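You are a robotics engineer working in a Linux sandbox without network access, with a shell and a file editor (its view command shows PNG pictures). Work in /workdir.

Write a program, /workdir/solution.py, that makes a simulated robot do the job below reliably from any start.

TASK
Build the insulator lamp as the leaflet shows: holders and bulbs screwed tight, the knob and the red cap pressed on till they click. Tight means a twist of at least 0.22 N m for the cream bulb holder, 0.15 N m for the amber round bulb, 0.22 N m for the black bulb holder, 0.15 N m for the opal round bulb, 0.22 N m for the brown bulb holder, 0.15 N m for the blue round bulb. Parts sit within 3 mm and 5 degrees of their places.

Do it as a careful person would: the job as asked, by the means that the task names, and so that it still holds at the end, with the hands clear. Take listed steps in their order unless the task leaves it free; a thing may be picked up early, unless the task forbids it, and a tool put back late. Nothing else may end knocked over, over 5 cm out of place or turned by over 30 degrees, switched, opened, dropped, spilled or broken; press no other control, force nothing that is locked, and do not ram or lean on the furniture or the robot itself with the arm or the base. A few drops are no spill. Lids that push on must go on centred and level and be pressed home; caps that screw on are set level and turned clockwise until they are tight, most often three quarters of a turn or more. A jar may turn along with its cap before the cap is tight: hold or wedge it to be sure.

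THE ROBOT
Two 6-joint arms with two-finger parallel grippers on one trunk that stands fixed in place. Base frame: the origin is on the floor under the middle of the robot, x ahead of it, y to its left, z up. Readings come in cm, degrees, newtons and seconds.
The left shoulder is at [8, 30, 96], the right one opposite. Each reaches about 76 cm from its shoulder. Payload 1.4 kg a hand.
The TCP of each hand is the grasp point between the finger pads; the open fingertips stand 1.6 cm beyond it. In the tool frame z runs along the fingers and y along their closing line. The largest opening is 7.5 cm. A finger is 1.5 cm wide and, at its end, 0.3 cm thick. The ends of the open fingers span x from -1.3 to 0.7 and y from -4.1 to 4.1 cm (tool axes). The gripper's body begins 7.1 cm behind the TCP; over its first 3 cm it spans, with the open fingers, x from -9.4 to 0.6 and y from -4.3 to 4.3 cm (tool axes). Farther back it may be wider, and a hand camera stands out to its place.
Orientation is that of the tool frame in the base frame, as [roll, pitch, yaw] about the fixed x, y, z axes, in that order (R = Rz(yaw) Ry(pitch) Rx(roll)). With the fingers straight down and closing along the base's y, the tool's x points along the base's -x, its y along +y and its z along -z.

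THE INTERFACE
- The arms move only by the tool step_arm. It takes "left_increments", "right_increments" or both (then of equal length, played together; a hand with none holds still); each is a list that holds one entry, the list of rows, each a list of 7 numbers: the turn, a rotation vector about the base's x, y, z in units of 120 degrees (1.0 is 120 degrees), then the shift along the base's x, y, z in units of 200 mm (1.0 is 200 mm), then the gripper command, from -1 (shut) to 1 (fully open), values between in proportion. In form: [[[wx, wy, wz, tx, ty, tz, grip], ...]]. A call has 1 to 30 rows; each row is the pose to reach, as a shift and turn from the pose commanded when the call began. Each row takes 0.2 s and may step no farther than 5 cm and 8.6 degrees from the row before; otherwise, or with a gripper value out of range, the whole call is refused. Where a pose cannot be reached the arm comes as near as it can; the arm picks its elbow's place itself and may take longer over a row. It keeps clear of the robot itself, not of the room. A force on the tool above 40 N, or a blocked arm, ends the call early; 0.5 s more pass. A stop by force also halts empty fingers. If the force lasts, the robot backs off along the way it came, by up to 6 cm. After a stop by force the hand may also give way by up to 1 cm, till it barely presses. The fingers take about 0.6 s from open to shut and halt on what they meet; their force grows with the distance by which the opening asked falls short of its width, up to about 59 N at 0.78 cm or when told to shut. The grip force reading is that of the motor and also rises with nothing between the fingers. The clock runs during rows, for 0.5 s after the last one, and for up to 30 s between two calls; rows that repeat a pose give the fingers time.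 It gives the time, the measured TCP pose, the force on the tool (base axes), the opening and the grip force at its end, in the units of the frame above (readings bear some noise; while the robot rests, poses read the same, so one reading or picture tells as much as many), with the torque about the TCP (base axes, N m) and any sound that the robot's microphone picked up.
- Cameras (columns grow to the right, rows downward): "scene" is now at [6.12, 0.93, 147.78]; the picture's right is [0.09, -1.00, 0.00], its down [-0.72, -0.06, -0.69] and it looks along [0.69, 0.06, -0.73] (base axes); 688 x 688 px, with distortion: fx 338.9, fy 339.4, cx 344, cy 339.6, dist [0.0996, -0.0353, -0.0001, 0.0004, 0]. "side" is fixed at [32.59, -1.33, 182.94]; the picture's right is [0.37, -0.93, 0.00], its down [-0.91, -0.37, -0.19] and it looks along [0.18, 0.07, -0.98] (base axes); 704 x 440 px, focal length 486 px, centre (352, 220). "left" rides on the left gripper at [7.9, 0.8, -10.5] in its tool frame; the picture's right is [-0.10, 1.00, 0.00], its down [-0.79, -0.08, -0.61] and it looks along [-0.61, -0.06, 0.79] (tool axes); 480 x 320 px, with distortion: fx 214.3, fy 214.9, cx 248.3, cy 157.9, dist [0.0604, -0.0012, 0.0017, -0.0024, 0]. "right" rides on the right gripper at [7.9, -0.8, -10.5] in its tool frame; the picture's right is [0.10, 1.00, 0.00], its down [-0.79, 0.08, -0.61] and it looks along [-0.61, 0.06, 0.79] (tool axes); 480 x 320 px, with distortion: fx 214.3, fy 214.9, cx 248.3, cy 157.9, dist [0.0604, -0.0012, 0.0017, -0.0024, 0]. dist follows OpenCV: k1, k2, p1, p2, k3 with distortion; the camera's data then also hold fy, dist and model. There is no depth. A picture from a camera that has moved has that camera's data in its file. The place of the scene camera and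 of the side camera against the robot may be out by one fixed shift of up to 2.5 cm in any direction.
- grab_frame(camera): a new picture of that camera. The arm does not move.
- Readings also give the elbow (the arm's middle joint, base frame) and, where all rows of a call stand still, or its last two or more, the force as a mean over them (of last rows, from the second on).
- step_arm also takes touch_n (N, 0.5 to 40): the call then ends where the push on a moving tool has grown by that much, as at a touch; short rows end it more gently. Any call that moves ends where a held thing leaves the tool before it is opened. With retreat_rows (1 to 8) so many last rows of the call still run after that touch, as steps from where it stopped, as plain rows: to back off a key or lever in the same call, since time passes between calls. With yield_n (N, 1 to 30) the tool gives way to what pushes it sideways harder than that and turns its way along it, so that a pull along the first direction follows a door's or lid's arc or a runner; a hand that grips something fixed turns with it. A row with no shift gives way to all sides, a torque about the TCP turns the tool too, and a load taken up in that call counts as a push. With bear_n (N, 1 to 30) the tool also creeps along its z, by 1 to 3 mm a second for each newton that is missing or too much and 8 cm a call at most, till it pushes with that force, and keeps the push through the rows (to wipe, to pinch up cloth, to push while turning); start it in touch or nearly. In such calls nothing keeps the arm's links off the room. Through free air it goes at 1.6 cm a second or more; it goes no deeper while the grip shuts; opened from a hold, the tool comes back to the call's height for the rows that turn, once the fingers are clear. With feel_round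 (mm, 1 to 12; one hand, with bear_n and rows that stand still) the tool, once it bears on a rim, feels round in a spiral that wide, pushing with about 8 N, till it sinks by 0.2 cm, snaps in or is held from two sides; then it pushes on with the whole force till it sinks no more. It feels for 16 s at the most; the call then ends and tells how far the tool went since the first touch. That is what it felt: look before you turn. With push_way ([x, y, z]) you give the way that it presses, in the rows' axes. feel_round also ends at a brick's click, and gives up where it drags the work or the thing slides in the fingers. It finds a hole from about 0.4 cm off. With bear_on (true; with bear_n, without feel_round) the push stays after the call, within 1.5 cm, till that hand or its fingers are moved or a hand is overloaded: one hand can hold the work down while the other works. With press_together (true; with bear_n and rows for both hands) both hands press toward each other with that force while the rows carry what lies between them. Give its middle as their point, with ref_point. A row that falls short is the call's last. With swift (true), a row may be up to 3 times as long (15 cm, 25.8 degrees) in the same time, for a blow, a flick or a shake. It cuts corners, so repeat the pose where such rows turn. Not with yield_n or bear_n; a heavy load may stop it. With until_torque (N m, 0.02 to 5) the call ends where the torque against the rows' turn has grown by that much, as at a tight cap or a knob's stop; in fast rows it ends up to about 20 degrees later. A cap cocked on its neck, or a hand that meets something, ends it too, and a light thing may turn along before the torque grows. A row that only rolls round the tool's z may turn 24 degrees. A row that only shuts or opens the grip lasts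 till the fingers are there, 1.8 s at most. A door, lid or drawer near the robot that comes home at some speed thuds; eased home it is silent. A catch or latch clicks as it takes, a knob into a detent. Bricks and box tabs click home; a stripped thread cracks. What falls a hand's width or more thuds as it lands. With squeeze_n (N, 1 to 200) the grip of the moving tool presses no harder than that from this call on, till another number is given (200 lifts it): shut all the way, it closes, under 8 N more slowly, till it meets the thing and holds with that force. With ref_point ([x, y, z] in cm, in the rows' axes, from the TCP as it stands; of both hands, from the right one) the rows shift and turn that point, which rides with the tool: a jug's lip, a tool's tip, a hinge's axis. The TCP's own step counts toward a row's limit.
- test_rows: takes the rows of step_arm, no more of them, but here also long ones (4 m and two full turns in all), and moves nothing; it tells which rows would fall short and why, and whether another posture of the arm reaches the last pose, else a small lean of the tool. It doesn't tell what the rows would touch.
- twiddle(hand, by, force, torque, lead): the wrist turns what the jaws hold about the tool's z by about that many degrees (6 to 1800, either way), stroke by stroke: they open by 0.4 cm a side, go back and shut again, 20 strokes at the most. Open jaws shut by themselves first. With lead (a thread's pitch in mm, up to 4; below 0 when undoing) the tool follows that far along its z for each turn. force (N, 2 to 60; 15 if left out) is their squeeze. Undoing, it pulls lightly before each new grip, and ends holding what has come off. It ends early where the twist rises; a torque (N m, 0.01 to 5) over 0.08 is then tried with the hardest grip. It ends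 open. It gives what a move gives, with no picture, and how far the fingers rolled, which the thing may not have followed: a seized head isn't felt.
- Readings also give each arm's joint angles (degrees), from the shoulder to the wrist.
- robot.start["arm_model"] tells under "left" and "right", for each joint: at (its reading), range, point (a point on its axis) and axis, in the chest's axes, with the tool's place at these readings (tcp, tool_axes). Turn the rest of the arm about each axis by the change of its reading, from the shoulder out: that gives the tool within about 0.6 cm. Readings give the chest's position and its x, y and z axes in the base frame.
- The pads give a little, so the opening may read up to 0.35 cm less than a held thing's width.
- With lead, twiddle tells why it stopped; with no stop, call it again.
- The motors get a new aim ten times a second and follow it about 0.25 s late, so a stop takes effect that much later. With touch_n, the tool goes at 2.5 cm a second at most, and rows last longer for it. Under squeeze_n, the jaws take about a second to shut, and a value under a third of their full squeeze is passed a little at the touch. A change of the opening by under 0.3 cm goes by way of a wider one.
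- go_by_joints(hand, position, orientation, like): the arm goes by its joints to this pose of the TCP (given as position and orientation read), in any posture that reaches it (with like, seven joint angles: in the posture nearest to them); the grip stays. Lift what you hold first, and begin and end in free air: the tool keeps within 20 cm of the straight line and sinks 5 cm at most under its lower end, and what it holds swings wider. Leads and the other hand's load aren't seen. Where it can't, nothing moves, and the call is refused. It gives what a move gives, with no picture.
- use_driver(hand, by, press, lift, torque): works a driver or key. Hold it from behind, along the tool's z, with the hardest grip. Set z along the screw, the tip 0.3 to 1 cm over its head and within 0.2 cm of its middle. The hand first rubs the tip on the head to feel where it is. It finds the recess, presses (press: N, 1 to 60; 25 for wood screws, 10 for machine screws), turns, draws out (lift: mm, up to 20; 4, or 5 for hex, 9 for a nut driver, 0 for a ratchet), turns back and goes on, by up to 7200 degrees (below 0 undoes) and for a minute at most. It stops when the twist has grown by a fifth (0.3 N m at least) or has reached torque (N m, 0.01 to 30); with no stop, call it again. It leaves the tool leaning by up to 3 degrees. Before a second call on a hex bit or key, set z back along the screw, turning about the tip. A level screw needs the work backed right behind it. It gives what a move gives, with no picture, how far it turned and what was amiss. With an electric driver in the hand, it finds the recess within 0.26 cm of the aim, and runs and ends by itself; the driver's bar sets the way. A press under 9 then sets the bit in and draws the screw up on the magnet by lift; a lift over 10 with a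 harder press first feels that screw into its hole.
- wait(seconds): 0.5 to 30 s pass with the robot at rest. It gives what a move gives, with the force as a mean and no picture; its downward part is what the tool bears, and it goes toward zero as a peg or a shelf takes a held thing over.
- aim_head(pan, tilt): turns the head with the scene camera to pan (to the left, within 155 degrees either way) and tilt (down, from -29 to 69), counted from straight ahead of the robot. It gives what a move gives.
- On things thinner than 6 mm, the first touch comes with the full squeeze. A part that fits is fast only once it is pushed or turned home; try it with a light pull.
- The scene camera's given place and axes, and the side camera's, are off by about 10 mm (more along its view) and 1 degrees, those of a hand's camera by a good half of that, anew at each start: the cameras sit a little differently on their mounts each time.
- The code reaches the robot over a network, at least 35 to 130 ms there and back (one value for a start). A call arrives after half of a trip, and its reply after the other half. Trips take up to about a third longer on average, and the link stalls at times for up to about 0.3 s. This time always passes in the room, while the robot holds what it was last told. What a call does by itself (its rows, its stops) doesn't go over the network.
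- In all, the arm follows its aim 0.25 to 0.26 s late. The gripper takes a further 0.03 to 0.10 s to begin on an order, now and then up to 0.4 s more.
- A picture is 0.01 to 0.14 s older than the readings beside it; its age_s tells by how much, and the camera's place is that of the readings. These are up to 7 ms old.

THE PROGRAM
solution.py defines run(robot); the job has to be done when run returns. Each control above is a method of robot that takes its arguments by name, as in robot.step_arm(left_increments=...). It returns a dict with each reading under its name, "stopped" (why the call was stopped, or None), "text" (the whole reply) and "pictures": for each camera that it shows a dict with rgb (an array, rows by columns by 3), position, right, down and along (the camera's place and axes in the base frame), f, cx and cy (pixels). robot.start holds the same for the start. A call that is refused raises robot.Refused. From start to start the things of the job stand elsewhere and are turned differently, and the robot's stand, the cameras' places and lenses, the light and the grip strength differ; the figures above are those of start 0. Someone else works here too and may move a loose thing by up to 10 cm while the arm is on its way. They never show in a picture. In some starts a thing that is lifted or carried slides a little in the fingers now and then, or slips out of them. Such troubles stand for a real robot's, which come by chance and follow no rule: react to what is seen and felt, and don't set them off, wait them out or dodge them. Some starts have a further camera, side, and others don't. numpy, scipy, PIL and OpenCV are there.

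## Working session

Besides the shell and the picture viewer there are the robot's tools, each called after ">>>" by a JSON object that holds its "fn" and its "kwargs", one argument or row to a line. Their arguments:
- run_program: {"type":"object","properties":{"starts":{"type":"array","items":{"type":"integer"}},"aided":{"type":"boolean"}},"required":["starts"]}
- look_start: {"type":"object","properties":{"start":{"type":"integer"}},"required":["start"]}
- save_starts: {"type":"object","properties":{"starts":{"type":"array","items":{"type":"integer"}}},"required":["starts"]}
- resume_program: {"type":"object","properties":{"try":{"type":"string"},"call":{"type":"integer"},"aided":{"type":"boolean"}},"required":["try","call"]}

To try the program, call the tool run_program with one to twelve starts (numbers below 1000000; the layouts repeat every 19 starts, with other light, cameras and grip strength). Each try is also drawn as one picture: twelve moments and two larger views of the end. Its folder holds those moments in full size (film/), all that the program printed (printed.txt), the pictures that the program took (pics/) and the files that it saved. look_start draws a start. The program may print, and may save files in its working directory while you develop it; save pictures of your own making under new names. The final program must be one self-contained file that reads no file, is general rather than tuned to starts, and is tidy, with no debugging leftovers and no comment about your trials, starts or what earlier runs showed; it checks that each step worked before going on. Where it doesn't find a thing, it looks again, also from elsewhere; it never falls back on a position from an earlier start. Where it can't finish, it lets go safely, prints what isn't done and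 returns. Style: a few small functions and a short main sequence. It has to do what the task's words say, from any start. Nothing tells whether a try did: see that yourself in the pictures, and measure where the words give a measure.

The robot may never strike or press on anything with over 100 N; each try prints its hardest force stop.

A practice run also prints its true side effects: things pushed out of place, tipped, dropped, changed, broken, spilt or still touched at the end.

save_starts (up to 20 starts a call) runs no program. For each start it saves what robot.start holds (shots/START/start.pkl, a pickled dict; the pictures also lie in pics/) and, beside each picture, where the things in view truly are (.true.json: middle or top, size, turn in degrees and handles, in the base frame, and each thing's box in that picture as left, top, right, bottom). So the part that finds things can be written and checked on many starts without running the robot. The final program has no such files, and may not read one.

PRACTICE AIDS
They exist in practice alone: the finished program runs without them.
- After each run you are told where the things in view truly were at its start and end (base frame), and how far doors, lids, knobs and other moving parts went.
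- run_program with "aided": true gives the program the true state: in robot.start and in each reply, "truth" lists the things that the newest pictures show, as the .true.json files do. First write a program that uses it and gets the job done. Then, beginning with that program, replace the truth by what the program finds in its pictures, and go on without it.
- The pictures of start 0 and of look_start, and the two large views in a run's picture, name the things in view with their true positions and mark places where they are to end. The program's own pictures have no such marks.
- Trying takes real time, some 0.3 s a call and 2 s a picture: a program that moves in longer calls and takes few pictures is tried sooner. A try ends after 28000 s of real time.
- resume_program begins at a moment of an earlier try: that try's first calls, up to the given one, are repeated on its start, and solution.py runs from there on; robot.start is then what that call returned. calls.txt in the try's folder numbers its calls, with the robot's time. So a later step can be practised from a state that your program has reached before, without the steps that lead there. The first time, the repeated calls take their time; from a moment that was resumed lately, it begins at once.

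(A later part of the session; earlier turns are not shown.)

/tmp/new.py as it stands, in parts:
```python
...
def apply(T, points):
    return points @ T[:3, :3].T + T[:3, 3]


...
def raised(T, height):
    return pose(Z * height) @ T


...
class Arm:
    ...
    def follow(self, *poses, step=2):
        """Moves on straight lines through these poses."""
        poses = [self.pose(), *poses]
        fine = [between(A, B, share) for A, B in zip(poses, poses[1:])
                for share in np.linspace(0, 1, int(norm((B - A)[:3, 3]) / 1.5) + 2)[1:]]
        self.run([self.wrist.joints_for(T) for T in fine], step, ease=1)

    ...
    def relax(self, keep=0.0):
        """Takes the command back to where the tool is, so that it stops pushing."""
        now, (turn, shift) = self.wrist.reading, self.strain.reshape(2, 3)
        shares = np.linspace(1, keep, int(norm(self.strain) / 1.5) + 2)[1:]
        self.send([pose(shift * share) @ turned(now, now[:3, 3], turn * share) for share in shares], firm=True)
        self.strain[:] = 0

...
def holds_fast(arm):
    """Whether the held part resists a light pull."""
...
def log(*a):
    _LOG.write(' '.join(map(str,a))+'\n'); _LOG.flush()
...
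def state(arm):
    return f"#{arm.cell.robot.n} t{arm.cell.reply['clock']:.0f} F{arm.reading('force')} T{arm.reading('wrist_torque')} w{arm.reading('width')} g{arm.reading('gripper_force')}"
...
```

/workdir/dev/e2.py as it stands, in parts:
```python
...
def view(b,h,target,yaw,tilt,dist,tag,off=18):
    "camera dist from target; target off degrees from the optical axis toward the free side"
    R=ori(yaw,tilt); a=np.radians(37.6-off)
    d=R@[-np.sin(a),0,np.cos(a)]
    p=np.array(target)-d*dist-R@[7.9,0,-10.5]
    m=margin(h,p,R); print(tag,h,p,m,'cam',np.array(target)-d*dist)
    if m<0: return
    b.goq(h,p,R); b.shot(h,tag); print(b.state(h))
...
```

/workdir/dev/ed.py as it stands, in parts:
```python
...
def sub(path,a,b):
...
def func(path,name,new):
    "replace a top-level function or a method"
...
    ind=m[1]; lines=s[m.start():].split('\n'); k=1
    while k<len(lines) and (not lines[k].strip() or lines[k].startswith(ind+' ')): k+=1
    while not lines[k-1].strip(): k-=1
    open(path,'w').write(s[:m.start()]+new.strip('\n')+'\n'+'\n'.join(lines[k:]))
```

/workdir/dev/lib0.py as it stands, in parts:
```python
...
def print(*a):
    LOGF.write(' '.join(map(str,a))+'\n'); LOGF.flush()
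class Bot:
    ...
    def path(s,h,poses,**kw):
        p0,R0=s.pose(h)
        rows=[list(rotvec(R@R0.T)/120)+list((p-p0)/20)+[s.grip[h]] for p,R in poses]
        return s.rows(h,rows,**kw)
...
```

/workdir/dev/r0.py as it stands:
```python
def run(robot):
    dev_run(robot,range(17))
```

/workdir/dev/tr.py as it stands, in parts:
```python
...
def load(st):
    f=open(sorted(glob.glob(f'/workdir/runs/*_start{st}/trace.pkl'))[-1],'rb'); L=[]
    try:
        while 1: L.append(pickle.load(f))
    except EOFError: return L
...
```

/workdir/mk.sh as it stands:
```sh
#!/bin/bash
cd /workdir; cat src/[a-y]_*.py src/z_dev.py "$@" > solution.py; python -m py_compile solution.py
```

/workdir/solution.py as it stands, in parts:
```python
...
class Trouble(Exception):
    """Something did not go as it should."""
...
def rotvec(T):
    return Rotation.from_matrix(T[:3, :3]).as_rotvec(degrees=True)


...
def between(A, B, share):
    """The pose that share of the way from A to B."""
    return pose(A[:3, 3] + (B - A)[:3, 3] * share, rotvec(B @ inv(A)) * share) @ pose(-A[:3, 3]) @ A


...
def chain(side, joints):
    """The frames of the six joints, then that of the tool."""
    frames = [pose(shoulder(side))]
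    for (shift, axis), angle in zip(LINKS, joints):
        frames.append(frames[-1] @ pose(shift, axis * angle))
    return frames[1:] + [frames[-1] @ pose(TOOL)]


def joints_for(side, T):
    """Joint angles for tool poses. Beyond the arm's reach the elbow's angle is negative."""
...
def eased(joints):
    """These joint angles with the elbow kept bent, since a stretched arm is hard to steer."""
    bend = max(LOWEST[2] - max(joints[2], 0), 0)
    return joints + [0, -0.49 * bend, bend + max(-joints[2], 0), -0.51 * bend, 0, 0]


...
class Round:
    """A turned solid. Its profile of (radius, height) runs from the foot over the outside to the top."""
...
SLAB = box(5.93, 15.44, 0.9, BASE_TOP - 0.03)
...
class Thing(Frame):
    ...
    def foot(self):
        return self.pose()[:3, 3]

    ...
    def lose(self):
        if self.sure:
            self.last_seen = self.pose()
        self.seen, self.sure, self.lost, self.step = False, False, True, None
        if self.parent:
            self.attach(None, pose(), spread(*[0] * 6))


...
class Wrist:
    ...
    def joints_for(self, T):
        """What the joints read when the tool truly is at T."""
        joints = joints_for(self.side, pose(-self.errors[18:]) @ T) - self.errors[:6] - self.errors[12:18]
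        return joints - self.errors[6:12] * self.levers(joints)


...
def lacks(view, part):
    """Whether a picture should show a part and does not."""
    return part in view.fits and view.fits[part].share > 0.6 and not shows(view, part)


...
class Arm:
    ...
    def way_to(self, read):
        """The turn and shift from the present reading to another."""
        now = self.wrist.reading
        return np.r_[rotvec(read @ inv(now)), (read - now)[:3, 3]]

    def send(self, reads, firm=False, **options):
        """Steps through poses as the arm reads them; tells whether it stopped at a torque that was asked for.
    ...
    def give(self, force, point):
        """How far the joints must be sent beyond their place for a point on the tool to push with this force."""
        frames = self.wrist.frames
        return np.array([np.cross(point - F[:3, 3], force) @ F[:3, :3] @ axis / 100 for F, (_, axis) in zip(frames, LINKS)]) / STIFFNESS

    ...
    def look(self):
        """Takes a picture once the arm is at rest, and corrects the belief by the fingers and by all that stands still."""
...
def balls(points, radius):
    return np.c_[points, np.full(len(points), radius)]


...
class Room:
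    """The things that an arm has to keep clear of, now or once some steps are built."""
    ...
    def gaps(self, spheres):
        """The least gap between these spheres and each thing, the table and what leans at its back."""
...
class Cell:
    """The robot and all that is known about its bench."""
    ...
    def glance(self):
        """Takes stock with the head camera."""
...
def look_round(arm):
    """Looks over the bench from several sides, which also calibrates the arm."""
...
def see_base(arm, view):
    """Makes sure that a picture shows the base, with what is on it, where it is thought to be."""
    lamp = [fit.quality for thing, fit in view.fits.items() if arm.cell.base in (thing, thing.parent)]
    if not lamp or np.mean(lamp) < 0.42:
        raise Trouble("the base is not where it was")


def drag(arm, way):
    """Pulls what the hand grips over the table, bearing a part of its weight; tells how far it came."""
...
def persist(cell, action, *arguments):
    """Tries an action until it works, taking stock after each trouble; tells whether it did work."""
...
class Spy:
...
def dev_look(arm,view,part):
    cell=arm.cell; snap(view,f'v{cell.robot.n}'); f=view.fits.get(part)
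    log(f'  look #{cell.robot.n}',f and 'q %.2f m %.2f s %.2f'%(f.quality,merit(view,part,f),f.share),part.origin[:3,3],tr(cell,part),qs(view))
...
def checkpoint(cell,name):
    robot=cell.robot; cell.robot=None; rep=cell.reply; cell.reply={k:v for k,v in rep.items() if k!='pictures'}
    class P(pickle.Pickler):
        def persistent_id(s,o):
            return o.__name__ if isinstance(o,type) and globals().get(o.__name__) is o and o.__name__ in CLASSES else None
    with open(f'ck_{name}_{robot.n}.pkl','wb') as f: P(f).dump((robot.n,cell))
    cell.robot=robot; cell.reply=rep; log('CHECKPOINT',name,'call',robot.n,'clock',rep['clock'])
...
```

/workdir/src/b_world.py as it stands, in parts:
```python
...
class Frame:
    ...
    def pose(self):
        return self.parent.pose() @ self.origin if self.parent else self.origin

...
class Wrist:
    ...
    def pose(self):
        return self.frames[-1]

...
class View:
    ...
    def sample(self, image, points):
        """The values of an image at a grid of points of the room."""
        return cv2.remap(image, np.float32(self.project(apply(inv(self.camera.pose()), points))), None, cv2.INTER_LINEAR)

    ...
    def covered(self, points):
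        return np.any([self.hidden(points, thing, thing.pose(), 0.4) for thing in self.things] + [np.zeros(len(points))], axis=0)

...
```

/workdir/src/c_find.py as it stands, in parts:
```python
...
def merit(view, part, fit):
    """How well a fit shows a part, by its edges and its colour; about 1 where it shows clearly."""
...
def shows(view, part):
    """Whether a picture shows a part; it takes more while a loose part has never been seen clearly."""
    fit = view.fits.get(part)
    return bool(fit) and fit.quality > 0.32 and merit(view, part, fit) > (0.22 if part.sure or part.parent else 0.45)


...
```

```bash
cd /workdir && cat dev/ed.py && cat > /tmp/e1.py <<'EOF'
import sys; sys.path.insert(0,'dev')
from ed import sub, func
func('c_find','shows','''def shows(view, part):
    """Whether a picture shows a part; it takes more while a loose part has never been seen clearly."""
    fit, known = view.fits.get(part), part.sure or bool(part.parent)
    if not fit or fit.quality < 0.32:
        return False
    return known and fit.quality > 0.5 or merit(view, part, fit) > (0.22 if known else 0.45)
''')
sub('b_world','''        spots = spots[~self.covered(spots)]
        if len(spots) > 12:
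            self.camera.table_colour = np.median(self.sample(self.rgb, spots[None])[0], axis=0)
        red, green, blue = cv2.split(np.log((self.rgb + 12) / (self.camera.table_colour + 12)))
''','''        spots = spots[~self.covered(spots)]
        table = np.median(self.sample(self.rgb, spots[None])[0], axis=0) if len(spots) > 12 else self.camera.table_colour
        if table.max() < 235:
            self.camera.table_colour = table
        red, green, blue = cv2.split(np.log((self.rgb + 12) / (table + 12)))
''')
sub('h_hand','''        pivots = [0] if quality > 0.55 else''','''        pivots = [0] if quality > 0.45 else''')
sub('h_hand','''        if better > 0.45 and better > quality + 0.09 + norm(apply(inv(part.pose()) @ T, pads)[:2]) ** 2 / 4:
''','''        move = inv(part.pose()) @ T if better > 0.45 else None
        if better > 0.45 and better > quality + 0.08 + norm(apply(move, pads)[:2]) ** 2 / 4 + min(norm(move[:2, 2]) / 4, 0.12):
''')
func('h_hand','holds_fast','''def holds_fast(arm):
    """Whether the held part resists a light pull, or in doubt a firmer one."""
    arm.relax()
    before = arm.pose()[2, 3]
    for most in (0.25, 1.2):
        arm.follow(raised(arm.pose(), 1.1), step=0.6)
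        log('  pull', arm.pose()[2, 3] - before, state(arm)) #D
        if arm.pose()[2, 3] < before + most:
            return True
    return False
''')
EOF
python /tmp/e1.py; grep -h "  pull" runs/01[68]_start*/dbg.txt | awk '{printf "%.2f\n",$2}' | sort -n | uniq -c | tr '\n' ';'
```

```text
import re
def sub(path,a,b):
    path='/workdir/src/'+path.removesuffix('.py')+'.py'; s=open(path).read(); assert s.count(a)==1,(path,s.count(a),a); open(path,'w').write(s.replace(a,b))
def func(path,name,new):
    "replace a top-level function or a method"
    path='/workdir/src/'+path.removesuffix('.py')+'.py'; s=open(path).read(); m=re.search(r'^( *)def '+name+r'\(.*?\n(?=\n*(?:\1def |\1@|[^\s]|\Z))',s,re.S|re.M); assert m,name
    ind=m[1]; lines=s[m.start():].split('\n'); k=1
    while k<len(lines) and (not lines[k].strip() or lines[k].startswith(ind+' ')): k+=1
    while not lines[k-1].strip(): k-=1
    open(path,'w').write(s[:m.start()]+new.strip('\n')+'\n'+'\n'.join(lines[k:]))
      1 -0.07;      1 -0.05;      2 -0.04;      1 -0.03;      4 -0.02;      5 -0.01;      1 -0.00;      5 0.00;      6 0.01;     10 0.02;      8 0.03;     14 0.04;     11 0.05;      9 0.06;      7 0.07;      7 0.08;      3 0.09;      6 0.10;      1 0.11;      1 0.14;      2 0.16;      1 0.19;      1 0.42;      1 0.51;      1 0.81;
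```

```bash
cd /workdir && grep -n "SHIFT\|drag\|base now" runs/018_start143/dbg.txt | cut -c1-150 | head -50; python - <<'EOF'
import pickle
for s in (141,143,145,146):
    st=pickle.load(open(f'runs/018_start{s}/start.pkl','rb'))
    print(s,[ (t['centre'],t.get('turn'),t.get('yaw')) for t in st['truth'] if 'base' in t['name']][:1])
EOF
```

```text
75:SHIFT [ 1.04 -3.86  0.  ] left cost 0.11 tilt 35 yaw -22 4.433867331559201 [40.81 18.15 74.  ]
76:   drag [0. 0. 0.] [ 0.03 -0.08  0.12] [ 0.07 -0.24 -0.18] #63 t136 F[-0.7  0.8 -2.6] T[-0.14 -0.21 -0.07] w0.95 g49.8
77:   drag [ 0.35 -1.25  0.  ] [-0.   -0.25  0.06] [0.62 0.58 1.3 ] #64 t137 F[-2.   5.9  1. ] T[-0.57  0.1  -0.17] w0.95 g50.5
78:   drag [ 0.72 -2.5   0.  ] [ 0.02 -0.41  0.05] [2.04 1.73 3.5 ] #65 t138 F[-3.9  8.4  1.8] T[-0.93  0.1   0.01] w0.97 g51.9
79:   drag [ 1.1  -3.74  0.  ] [ 0.05 -0.52  0.02] [3.35 2.7  5.59] #66 t138 F[-8.3 13.1  4.2] T[-1.21  0.12  0.06] w1.01 g53.6
80:   drag [ 1.48 -4.98  0.  ] [ 0.19 -0.69  0.03] [4.27 3.7  7.45] #67 t139 F[-2.5 15.4  3. ] T[-1.48  0.96 -0.06] w1.03 g54.9
81:   drag [ 1.83 -6.24  0.  ] [ 1.93 -2.53  0.14] [3.15 1.49 7.55] #68 t140 F[ 3.   8.1 -4.1] T[-0.9   0.48  0.01] w1.03 g54.9
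82:   drag [ 1.24 -7.17  0.  ] [ 1.9  -3.91  0.11] [2.78 0.24 7.  ] #69 t141 F[ 5.4 11.5 -2.3] T[-1.25  0.69 -0.03] w1.01 g53.4
83:   drag [ 0.67 -7.15  0.  ] [ 1.89 -3.94  0.14] [ 2.57 -0.21  7.25] #70 t142 F[ 5.9 10.5 -2.9] T[-1.18  0.82 -0.05] w1.01 g53.9
84:   drag [ 0.1 -7.1  0. ] [ 1.78 -3.93  0.21] [ 2.2  -1.35  7.25] #71 t143 F[ 8.1  8.7 -4.9] T[-1.13  0.62 -0.02] w0.99 g53.5
85:   drag [-0.39 -7.07  0.  ] [ 1.31 -4.54  0.15] [ 1.92 -1.8   6.64] #72 t144 F[ 7.3  8.2 -2.9] T[-1.09  0.7  -0.05] w0.99 g53.2
86:   drag [-0.55 -6.6   0.  ] [ 1.27 -4.5   0.21] [ 1.65 -2.24  6.28] #73 t144 F[ 8.7  6.2 -7.2] T[-0.98  0.25  0.06] w0.99 g53.1
87:   drag [-0.68 -6.16  0.  ] [ 1.22 -4.46  0.22] [ 1.23 -2.62  5.91] #74 t145 F[ 7.3  4.3 -8.3] T[-0.76  0.17  0.07] w0.99 g52.9
88:   drag [-0.78 -5.75  0.  ] [ 1.2  -4.39  0.23] [ 0.6  -2.83  5.45] #75 t146 F[ 8.1  3.2 -9.6] T[-0.69  0.08  0.11] w0.97 g51.6
89:   drag [-0.86 -5.39  0.  ] [ 1.12 -4.38  0.25] [ 0.13 -2.98  5.25] #76 t147 F[ 7.4  2.6 -9.5] T[-0.66  0.02  0.1 ] w0.95 g50.7
90:   drag [-0.89 -5.04  0.  ] [ 1.12 -4.3   0.3 ] [-0.32 -3.14  4.81] #77 t148 F[  7.6   1.3 -10. ] T[-0.66 -0.01  0.19] w0.97 g51.2
91:   drag [-0.92 -4.74  0.  ] [ 1.02 -4.28  0.38] [-0.91 -3.57  4.41] #78 t148 F[10.4 -0.1 -8.6] T[-0.42  0.02  0.06] w0.95 g50.2
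92:   drag [-0.88 -4.46  0.  ] [ 1.02 -4.25  0.35] [-1.07 -3.41  3.99] #79 t149 F[  6.3  -1.2 -11.3] T[-0.43 -0.09  0.15] w0.95 g50.1
94:   base now [42.04 14.41 74.  ] [-0.    0.   -9.27] err[-0.16  0.01 -4.97] tilt 0 z 74.0 base err[-0.16  0.01]
105:SHIFT [-1.25  3.62 -0.  ] left cost 0.10 tilt 35 yaw -24 4.433867331559201 [42.06 14.53 74.  ]
106:   drag [0. 0. 0.] [0.12 0.04 0.21] [ 0.11 -0.15  0.11] #111 t205 F[ 3.9  0.  -8.8] T[-0.08  0.39 -0.04] w0.95 g47.1
107:   drag [-0.42  1.23  0.  ] [0.11 0.26 0.13] [-0.7  -0.9  -1.14] #112 t206 F[ 2.7 -4.4 -8. ] T[0.28 0.05 0.12] w0.95 g47.2
108:   drag [-0.85  2.46  0.  ] [-0.17  0.65  0.2 ] [-1.42 -1.71 -3.2 ] #113 t207 F[ 3.7 -8.2 -9.7] T[ 0.62 -0.41 -0.04] w0.97 g47.9
109:   drag [-1.24  3.7   0.  ] [-0.87  1.27  0.2 ] [-2.18 -1.63 -5.05] #114 t208 F[  4.8 -10.8  -8.5] T[ 0.83 -0.25  0.08] w0.99 g48.7
110:   drag [-1.38  4.99  0.  ] [-1.57  2.05  0.16] [-2.74 -0.88 -6.95] #115 t209 F[ -1.2 -11.6  -5.8] T[ 1.03 -0.63 -0.02] w1.01 g49.6
111:   drag [-1.07  6.16  0.  ] [-1.41  3.22  0.16] [-2.92 -0.54 -6.86] #116 t210 F[ -1.6 -10.7  -6.7] T[ 0.85 -0.77 -0.1 ] w1.01 g51.2
112:   drag [-0.87  6.51  0.  ] [-1.38  3.36  0.12] [-3.13 -0.34 -7.03] #117 t210 F[ -2.9 -10.9  -7.6] T[ 1.17 -0.72 -0.03] w1.03 g51.5
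113:   drag [-0.7   6.77  0.  ] [-1.36  3.61  0.11] [-3.04 -0.19 -7.27] #118 t211 F[ -3.4 -10.3  -6.1] T[ 1.14 -0.75 -0.04] w1.03 g51.7
115:   base now [40.63 17.54 74.  ] [  0.     0.   -15.52] err[-0.07  0.04 -4.97] tilt 0 z 74.0 base err[-0.07  0.04]
119:SHIFT [1.04 3.86 0.  ] left cost 0.11 tilt 35 yaw -21 4.433867331559201 [40.63 17.54 74.  ]
120:   drag [0. 0. 0.] [0.1  0.11 0.14] [-0.27  0.    0.88] #131 t252 F[  2.2  -1.3 -10.8] T[ 0.05 -0.12 -0.04] w0.95 g49.5
121:   drag [0.37 1.25 0.  ] [0.1  0.31 0.15] [-1.05  0.36 -0.37] #132 t253 F[-0.2 -7.6 -9.4] T[ 0.95 -0.26  0.16] w0.97 g51.3
122:   drag [0.77 2.48 0.  ] [0.17 0.5  0.11] [-2.2   1.06 -2.12] #133 t254 F[-2.2 -9.8 -9. ] T[ 1.1  -0.29  0.16] w1.01 g54.0
123:   drag [1.15 3.73 0.  ] [0.37 1.27 0.12] [-2.46  1.54 -4.43] #134 t255 F[ -4.1  -8.9 -10.5] T[ 0.97 -0.77 -0.01] w1.03 g54.5
124:   drag [1.56 4.96 0.  ] [0.7  2.29 0.2 ] [-2.76  1.5  -4.77] #135 t256 F[ -1.8 -10.1 -14. ] T[ 1.12 -0.59  0.  ] w1.03 g54.9
125:   drag [1.92 6.03 0.  ] [1.1  3.41 0.15] [-2.69  1.51 -4.89] #136 t256 F[-3.5 -9.6 -8.3] T[ 1.12 -0.62 -0.04] w1.03 g54.9
126:   drag [1.99 6.31 0.  ] [1.11 3.72 0.11] [-2.26  1.55 -4.6 ] #137 t257 F[ -2.  -12.4  -5.2] T[ 1.6  -0.1   0.18] w1.01 g54.5
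127:   base now [41.56 20.62 74.  ] [  0.     0.   -14.03] err[-0.04  0.02 -4.97] tilt 0 z 74.0 base err[-0.04  0.02]
139:SHIFT [-0.87 -3.16  0.  ] left cost 0.12 tilt 35 yaw -14 4.433867331559201 [41.5  20.71 74.  ]
140:   drag [0. 0. 0.] [ 0.04 -0.11  0.12] [ 0.13 -0.23 -0.07] #176 t318 F[-0.7  2.2  0.3] T[-0.04  0.22 -0.02] w0.92 g49.0
141:   drag [-0.34 -1.25  0.  ] [-0.   -0.3   0.09] [ 0.51 -0.49  1.91] #177 t318 F[-1.6  4.7 -2.6] T[-0.81 -0.05  0.09] w0.95 g49.5
142:   drag [-0.69 -2.51  0.  ] [ 0.01 -0.45  0.07] [ 2.11 -1.01  3.78] #178 t319 F[ 3.5  9.3 -4.3] T[-1.11  0.39 -0.11] w0.99 g52.2
143:   drag [-1.06 -3.75  0.  ] [ 0.05 -0.73  0.13] [ 2.52 -1.46  5.86] #179 t320 F[ 6.8 11.6 -4. ] T[-1.4   0.96 -0.23] w1.03 g54.3
144:   drag [-1.49 -4.98  0.  ] [-0.52 -2.72  0.05] [ 2.41 -1.55  5.03] #180 t321 F[ 1.1  8.6 -0.1] T[-1.02  0.08  0.02] w1.01 g53.6
145:   drag [-1.67 -5.23  0.  ] [-0.54 -2.79  0.09] [ 2.42 -1.54  5.03] #181 t322 F[ 3.  10.1 -2.2] T[-1.27  0.52 -0.15] w1.01 g54.0
146:   base now [40.98 18.38 74.  ] [  0.     0.   -15.62] err[-0.12  0.08 -4.97] tilt 0 z 74.0 base err[-0.12  0.08]
141 [([58.0, 15.0, 81.5], None, -90.0)]
143 [([40.9, 18.0, 81.5], None, -87.0)]
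145 [([53.4, 4.8, 81.5], None, -91.0)]
146 [([58.0, 5.0, 81.5], None, -90.0)]
```

```bash
cd /workdir && cat > /tmp/e2.py <<'EOF'
import sys; sys.path.insert(0,'dev')
from ed import sub, func
func('h_hand','drag','''def drag(arm, goal):
    """Pulls what the hand grips over the table, as hard as it takes and bearing half of its weight, until the tool is at goal."""
    start, share, force = arm.pose(), 0, 3 * Z
    arm.strain[:] = 0
    for _ in range(30):
        target = between(start, goal, share)
        arm.send([chain(arm.side, eased(arm.wrist.joints_for(target) + arm.give(force, target[:3, 3])))[-1]], firm=True)
        lag = (target - arm.pose())[:3, 3]
        log('   drag %.2f' % share, force, (arm.pose() - start)[:3, 3], rotvec(arm.pose() @ inv(start)), state(arm)) #D
        if share == 1 and norm(lag[:2]) < 0.4 or norm(force) > 22:
            break
        force = np.r_[force[:2] + 3 * lag[:2], min(force[2] + 3, 10) if lag[2] > -0.6 else force[2] - 1]
        share = min(share + 0.7 / norm((goal - start)[:3, 3]) * (norm(lag[:2]) < 0.8), 1)
    arm.relax()
''')
sub('h_hand','''"""Takes the base by its long rod and slides it to a place nearby."""''','''"""Takes the base by its long rod and slides it to a pose nearby."""''')
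sub('h_hand',"log('SHIFT', goal - base.foot(),","log('SHIFT', (goal - base.pose())[:3, 3], rotvec(base.pose()),")
sub('h_hand','''    base.origin = pose(drag(arm, goal - base.foot())) @ base.origin
''','''    start = arm.pose()
    drag(arm, goal @ inv(base.pose()) @ start)
    base.origin = pose((arm.pose() - start)[:3, 3] * [1, 1, 0]) @ base.origin
''')
sub('h_hand',"if norm(goal - base.foot()) > 1.3:","if norm(goal[:3, 3] - base.foot()) > 1.3:")
sub('m_main','''    if persist(cell, shift_base, cell.site[:3, 3] + shift):
        persist(cell, move_aside, part, 12)
    persist(cell, shift_base, cell.site[:3, 3])''','''    if persist(cell, shift_base, pose(shift) @ cell.site):
        persist(cell, move_aside, part, 12)
    persist(cell, shift_base, cell.site)''')
# send: lead-in rows
sub('d_arm','''        for first in range(0, len(reads), 30):
            ways = [self.way_to(T) - firm * self.strain for T in reads[first:first + 30]]
            rows = [[*(way / np.repeat([120, 20], 3)).tolist(), self.opening / 3.75 - 1] for way in ways]
''','''        for first in range(0, len(reads), 26):
            ways = [self.way_to(T) - firm * self.strain for T in reads[first:first + 26]]
            lead_in = np.linspace(0, ways[0], int(max(norm(ways[0][:3]) / 8, norm(ways[0][3:]) / 4.5)) + 1, endpoint=False)[1:]
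            rows = [[*(way / np.repeat([120, 20], 3)).tolist(), self.opening / 3.75 - 1] for way in [*lead_in, *ways]]
''')
# base and part checks
func('h_hand','see_base','''def see_base(view, base):
    if not shows_base(view, base):
        raise Trouble("the base is not where it was")
''')
sub('h_hand',"see_base(arm, arm.look())","see_base(arm.look(), base)")
sub('h_hand',"        see_base(arm, view)\n","        see_base(view, cell.base)\n")
sub('c_find','''class Bench:''','''def shows_base(view, base):
    """Whether a picture shows the base, with what is on it, where it is thought to be."""
    lamp = [fit.quality for thing, fit in view.fits.items() if base in (thing, thing.parent)]
    return bool(lamp) and np.mean(lamp) > 0.38


class Bench:''')
sub('h_hand','''def close_on(arm, part, grip):''','''def confirm(view, part, complaint):
    """Complains if a picture lacks a part; one that has plainly left the base has to be looked for again."""
    if lacks(view, part):
        if part.parent and view.fits[part].quality < 0.25 and shows_base(view, part.parent):
            part.lose()
        raise Trouble(f"the {part.name} {complaint}")


def close_on(arm, part, grip):''')
sub('h_hand','''    if lacks(view, part):
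        dev_look(arm, view, part) #D
        raise Trouble(f"the {part.name} is not between the fingers")
''','''    if lacks(view, part): dev_look(arm, view, part) #D
    confirm(view, part, "is not between the fingers")
''')
sub('h_hand','''    if lacks(view, part):
        raise Trouble(f"the {part.name} did not stay where it was put")
''','''    confirm(view, part, "did not stay where it was put")
''')
sub('h_hand',"if quality > view.fits[part].quality + 0.12:","if quality > max(view.fits[part].quality + 0.12, 0.45):")
sub('h_hand','''    gone = [other for other in cell.parts if not other.parent''','''    if part.parent:
        confirm(view, part, "is not on its peg")
    gone = [other for other in cell.parts if not other.parent''')
sub('g_cell','''        look_round(arm)
''','''        look_round(arm)
    cell.glance()
''')
EOF
python /tmp/e2.py && cat > dev/x30.py <<'EOF'
WANT={8:(-2.83,2.83),10:(1.04,-3.86),12:(-1.81,6.76),13:(-4.95,4.95)}
def run(robot):
    pickle.dump({k:v for k,v in robot.start.items()},open('start.pkl','wb')); robot=Spy(robot)
    cell=Cell(robot); persist(cell,survey); checkpoint(cell,0)
    try:
        b=cell.base.foot(); key=min({8:(58,15),10:(40.9,18),12:(53.4,4.8),13:(58,5)}.items(),key=lambda kv:norm(b[:2]-kv[1]))[0]
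        loose = Room(cell, cell.base); origin=cell.base.pose()
        rim = balls(apply(origin, SLAB.pieces[0] * [1, 1, 0]), 0); wanted = np.minimum(loose.gaps(rim) - 0.2, 1.5)
        ok=[shift for shift in np.vstack([length * Round.SPOKES[10:39:2] for length in (4, 7)]) if all((loose.gaps(rim + [*shift * share, 0]) > wanted).all() for share in (0.3, 0.6, 1))]
        s1=min(ok,key=lambda s:norm(s[:2]-WANT[key])); s2=max(ok,key=lambda s:norm(s-s1)+norm(s))
        for s in (s1,s2):
            persist(cell,shift_base,pose(s)@origin); persist(cell,shift_base,origin)
    except Exception: log(traceback.format_exc())
EOF
./mk.sh dev/r0.py && timeout 560 python dev/fake.py 24 4 2>&1 | tail -5; ./mk.sh dev/x30.py; cp solution.py runs/sol019.py
```

```text
real 28.281949758529663
```

>>> {"fn": "run_program", "kwargs": {
  "starts": [141,143,145,146],
  "aided": true
}}

```text
start 141: the program ran to its end; ended at 470 s after 302 calls; force stops 0; side effects: none; picture: runs/019_start141/film.png
truly, at the start (base frame, cm): oak lamp base middle [58.0, 15.0, 81.5], turned -90.0 degrees; brass cup middle [46.4, 48.5, 74.6], turned -119.0 degrees; brown insulator middle [43.8, 29.7, 75.8], turned -152.0 degrees; brass cup middle [43.0, 13.3, 74.6], turned -68.0 degrees; white insulator middle [53.7, 38.4, 75.8], turned -148.0 degrees; steel collar middle [36.4, 18.6, 74.7], turned -176.0 degrees; green insulator middle [69.3, 16.6, 75.8], turned 111.0 degrees; brass cup middle [69.1, 37.4, 74.6], turned 79.0 degrees; copper sleeve middle [47.5, -1.0, 75.4], turned -61.0 degrees; white insulator middle [65.5, 49.2, 75.8], turned 137.0 degrees; cream bulb holder middle [49.3, -14.3, 76.5], turned 9.0 degrees; amber round bulb middle [67.9, -7.1,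 77.8], turned 87.0 degrees; black bulb holder middle [40.7, -12.8, 76.5], turned -167.0 degrees; opal round bulb middle [63.2, -29.5, 77.8], turned -108.0 degrees; brown bulb holder middle [45.4, 5.6, 76.5], turned 59.0 degrees; blue round bulb middle [37.6, -25.3, 77.8], turned 162.0 degrees
truly, at the end (base frame, cm): oak lamp base middle [57.5, 18.1, 81.5], turned -86.0 degrees; brass cup middle [46.4, 48.5, 74.6], turned -119.0 degrees; brown insulator middle [43.8, 29.7, 75.8], turned -152.0 degrees; brass cup middle [43.0, 13.3, 74.6], turned -68.0 degrees; white insulator middle [53.7, 38.4, 75.8], turned -148.0 degrees; steel collar middle [36.4, 18.6, 74.7], turned -176.0 degrees; green insulator middle [69.3, 16.6, 75.8], turned 111.0 degrees; brass cup middle [69.1, 37.4, 74.6], turned 79.0 degrees; copper sleeve middle [47.5, -1.0, 75.4], turned -61.0 degrees; white insulator middle [65.5, 49.2, 75.8], turned 137.0 degrees; cream bulb holder middle [49.3, -14.3, 76.5], turned 9.0 degrees; amber round bulb middle [67.9, -7.1, 77.8], turned 87.0 degrees; black bulb holder middle [40.7, -12.8, 76.5], turned -167.0 degrees; opal round bulb middle [63.2, -29.5, 77.8], turned -108.0 degrees; brown bulb holder middle [45.4, 5.6, 76.5], turned 59.0 degrees; blue round bulb middle [37.6, -25.3, 77.8], turned 162.0 degrees
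Trouble: the base did not get to its place
Trouble: the base did not get to its place
Trouble: the base did not get to its place
Trouble: stopped in row 1 (left hand): the arm was blocked; the commanded pose is now the measured one
Trouble: stopped in row 1 (left hand): the arm was blocked; the commanded pose is now the measured one
Trouble: stopped in row 1 (left hand): the arm was blocked; the commanded pose is now the measured one
Trouble: stopped in row 1 (left hand): the arm was blocked; the commanded pose is now the measured one
Trouble: stopped in row 1 (left hand): the arm was blocked; the commanded pose is now the measured one
Trouble: stopped in row 1 (left hand): the arm was blocked; the commanded pose is now the measured one
Trouble: stopped in row 1 (left hand): the arm was blocked; the commanded pose is now the measured one
Trouble: stopped in row 1 (left hand): the arm was blocked; the commanded pose is now the measured one
Trouble: stopped in row 1 (left hand): the arm was blocked; the commanded pose is now the measured one
Trouble: no hand can take the base
Trouble: no hand can take the base
Trouble: no hand can take the base
Trouble: no hand can take the base
Trouble: no hand can take the base
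Trouble: no hand can take the base
Trouble: no hand can take the base
Trouble: no hand can take the base
Trouble: no hand can take the base
Trouble: no hand can take the base
Trouble: no hand can take the base
Trouble: no hand can take the base
Trouble: no hand can take the base
Trouble: no hand can take the base
Trouble: no hand can take the base

start 143: the program ran to its end; ended at 303 s after 194 calls; force stops 0; side effects: none; picture: runs/019_start143/film.png
truly, at the start (base frame, cm): oak lamp base middle [40.9, 18.0, 81.5], turned -87.0 degrees; brass cup middle [21.6, 27.2, 74.6], turned -46.0 degrees; brown insulator middle [51.6, 49.1, 75.8], turned -103.0 degrees; brass cup middle [24.7, 16.9, 74.6], turned 62.0 degrees; white insulator middle [46.1, 42.1, 75.8], turned 84.0 degrees; steel collar middle [31.0, 38.0, 74.7], turned 58.0 degrees; green insulator middle [54.5, 16.0, 75.8], turned 74.0 degrees; brass cup middle [25.2, 51.5, 74.6], turned 41.0 degrees; copper sleeve middle [31.2, 7.2, 75.4], turned 177.0 degrees; white insulator middle [42.4, 51.3, 75.8], turned 170.0 degrees; cream bulb holder middle [23.5, -15.1, 76.5], turned 33.0 degrees; amber round bulb middle [63.6, -11.2, 77.8], turned -33.0 degrees; black bulb holder middle [33.0, -4.5, 76.5], turned 41.0 degrees; opal round bulb middle [38.2, -22.7, 77.8], turned -93.0 degrees; brown bulb holder middle [26.4, -22.1, 76.5], turned -176.0 degrees; blue round bulb middle [54.1, -3.5, 77.8], turned -79.0 degrees
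truly, at the end (base frame, cm): oak lamp base middle [40.4, 18.1, 81.5], turned -84.0 degrees; brass cup middle [21.6, 27.2, 74.6], turned -46.0 degrees; brown insulator middle [51.6, 49.1, 75.8], turned -103.0 degrees; brass cup middle [24.7, 16.9, 74.6], turned 62.0 degrees; white insulator middle [46.1, 42.1, 75.8], turned 84.0 degrees; steel collar middle [31.0, 38.0, 74.7], turned 58.0 degrees; green insulator middle [54.5, 16.0, 75.8], turned 74.0 degrees; brass cup middle [25.2, 51.5, 74.6], turned 41.0 degrees; copper sleeve middle [31.2, 7.2, 75.4], turned 177.0 degrees; white insulator middle [42.4, 51.3, 75.8], turned 170.0 degrees; cream bulb holder middle [23.5, -15.1, 76.5], turned 33.0 degrees; amber round bulb middle [63.6, -11.2, 77.8], turned -33.0 degrees; black bulb holder middle [33.0, -4.5, 76.5], turned 41.0 degrees; opal round bulb middle [38.2, -22.7, 77.8], turned -93.0 degrees; brown bulb holder middle [26.4, -22.1, 76.5], turned -176.0 degrees; blue round bulb middle [54.1, -3.5, 77.8], turned -79.0 degrees
Trouble: stopped in row 1 (left hand): the arm was blocked; the commanded pose is now the measured one
Trouble: stopped in row 1 (left hand): the arm was blocked; the commanded pose is now the measured one
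Trouble: stopped in row 1 (left hand): the arm was blocked; the commanded pose is now the measured one

start 145: the program ran to its end; ended at 75 s after 31 calls; force stops 0; side effects: none; picture: runs/019_start145/film.png
truly, at the start (base frame, cm): oak lamp base middle [53.4, 4.8, 81.5], turned -91.0 degrees; brass cup middle [41.3, 19.4, 74.6], turned -83.0 degrees; brown insulator middle [44.7, 30.7, 75.8], turned -1.0 degrees; brass cup middle [50.5, 39.5, 74.6], turned 122.0 degrees; white insulator middle [62.2, 42.4, 75.8], turned -74.0 degrees; steel collar middle [63.5, 2.1, 74.7], turned 17.0 degrees; green insulator middle [35.3, 43.2, 75.8], turned -47.0 degrees; brass cup middle [53.6, 27.2, 74.6], turned -100.0 degrees; copper sleeve middle [34.3, 1.9, 75.4], turned 152.0 degrees; white insulator middle [60.4, 33.6, 75.8], turned 171.0 degrees; cream bulb holder middle [34.1, -16.4, 76.5], turned -153.0 degrees; amber round bulb middle [45.7, -19.9, 77.8], turned -11.0 degrees; black bulb holder middle [38.6, -26.7, 76.5], turned 88.0 degrees; opal round bulb middle [33.2, -35.3, 77.8], turned -179.0 degrees; brown bulb holder middle [41.1, -0.9, 76.5], turned 171.0 degrees; blue round bulb middle [66.9, -12.9, 77.8], turned -82.0 degrees
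truly, at the end (base frame, cm): oak lamp base middle [53.4, 4.8, 81.5], turned -91.0 degrees; brass cup middle [41.3, 19.4, 74.6], turned -83.0 degrees; brown insulator middle [44.7, 30.7, 75.8], turned -1.0 degrees; brass cup middle [50.5, 39.5, 74.6], turned 122.0 degrees; white insulator middle [62.2, 42.4, 75.8], turned -74.0 degrees; steel collar middle [63.5, 2.1, 74.7], turned 17.0 degrees; green insulator middle [35.3, 43.2, 75.8], turned -47.0 degrees; brass cup middle [53.6, 27.2, 74.6], turned -100.0 degrees; copper sleeve middle [34.3, 1.9, 75.4], turned 152.0 degrees; white insulator middle [60.4, 33.6, 75.8], turned 171.0 degrees; cream bulb holder middle [34.1, -16.4, 76.5], turned -153.0 degrees; amber round bulb middle [45.7, -19.9, 77.8], turned -11.0 degrees; black bulb holder middle [38.6, -26.7, 76.5], turned 88.0 degrees; opal round bulb middle [33.2, -35.3, 77.8], turned -179.0 degrees; brown bulb holder middle [41.1, -0.9, 76.5], turned 171.0 degrees; blue round bulb middle [66.9, -12.9, 77.8], turned -82.0 degrees

start 146: the program ran to its end; ended at 72 s after 31 calls; force stops 0; side effects: none; picture: runs/019_start146/film.png
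truly, at the start (base frame, cm): oak lamp base middle [58.0, 5.0, 81.5], turned -90.0 degrees; brass cup middle [58.1, 25.0, 74.6], turned -78.0 degrees; brown insulator middle [42.7, 27.6, 75.8], turned -116.0 degrees; brass cup middle [53.9, 42.9, 74.6], turned -115.0 degrees; white insulator middle [51.0, 29.2, 75.8], turned -98.0 degrees; steel collar middle [42.6, 3.9, 74.7], turned 1.0 degrees; green insulator middle [42.7, 18.2, 75.8], turned 143.0 degrees; brass cup middle [38.3, 35.3, 74.6], turned 166.0 degrees; copper sleeve middle [40.3, -5.7, 75.4], turned -138.0 degrees; white insulator middle [58.4, 32.4, 75.8], turned 115.0 degrees; cream bulb holder middle [43.5, -11.6, 76.5], turned -168.0 degrees; amber round bulb middle [46.6, -31.8, 77.8], turned -50.0 degrees; black bulb holder middle [72.6, -0.8, 76.5], turned -137.0 degrees; opal round bulb middle [73.8, -17.1, 77.8], turned 81.0 degrees; brown bulb holder middle [39.0, -36.4, 76.5], turned 38.0 degrees; blue round bulb middle [48.3, -23.2, 77.8], turned 5.0 degrees
truly, at the end (base frame, cm): oak lamp base middle [58.0, 5.0, 81.5], turned -90.0 degrees; brass cup middle [58.1, 25.0, 74.6], turned -78.0 degrees; brown insulator middle [42.7, 27.6, 75.8], turned -116.0 degrees; brass cup middle [53.9, 42.9, 74.6], turned -115.0 degrees; white insulator middle [51.0, 29.2, 75.8], turned -98.0 degrees; steel collar middle [42.6, 3.9, 74.7], turned 1.0 degrees; green insulator middle [42.7, 18.2, 75.8], turned 143.0 degrees; brass cup middle [38.3, 35.3, 74.6], turned 166.0 degrees; copper sleeve middle [40.3, -5.7, 75.4], turned -138.0 degrees; white insulator middle [58.4, 32.4, 75.8], turned 115.0 degrees; cream bulb holder middle [43.5, -11.6, 76.5], turned -168.0 degrees; amber round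 bulb middle [46.6, -31.8, 77.8], turned -50.0 degrees; black bulb holder middle [72.6, -0.8, 76.5], turned -137.0 degrees; opal round bulb middle [73.8, -17.1, 77.8], turned 81.0 degrees; brown bulb holder middle [39.0, -36.4, 76.5], turned 38.0 degrees; blue round bulb middle [48.3, -23.2, 77.8], turned 5.0 degrees
```

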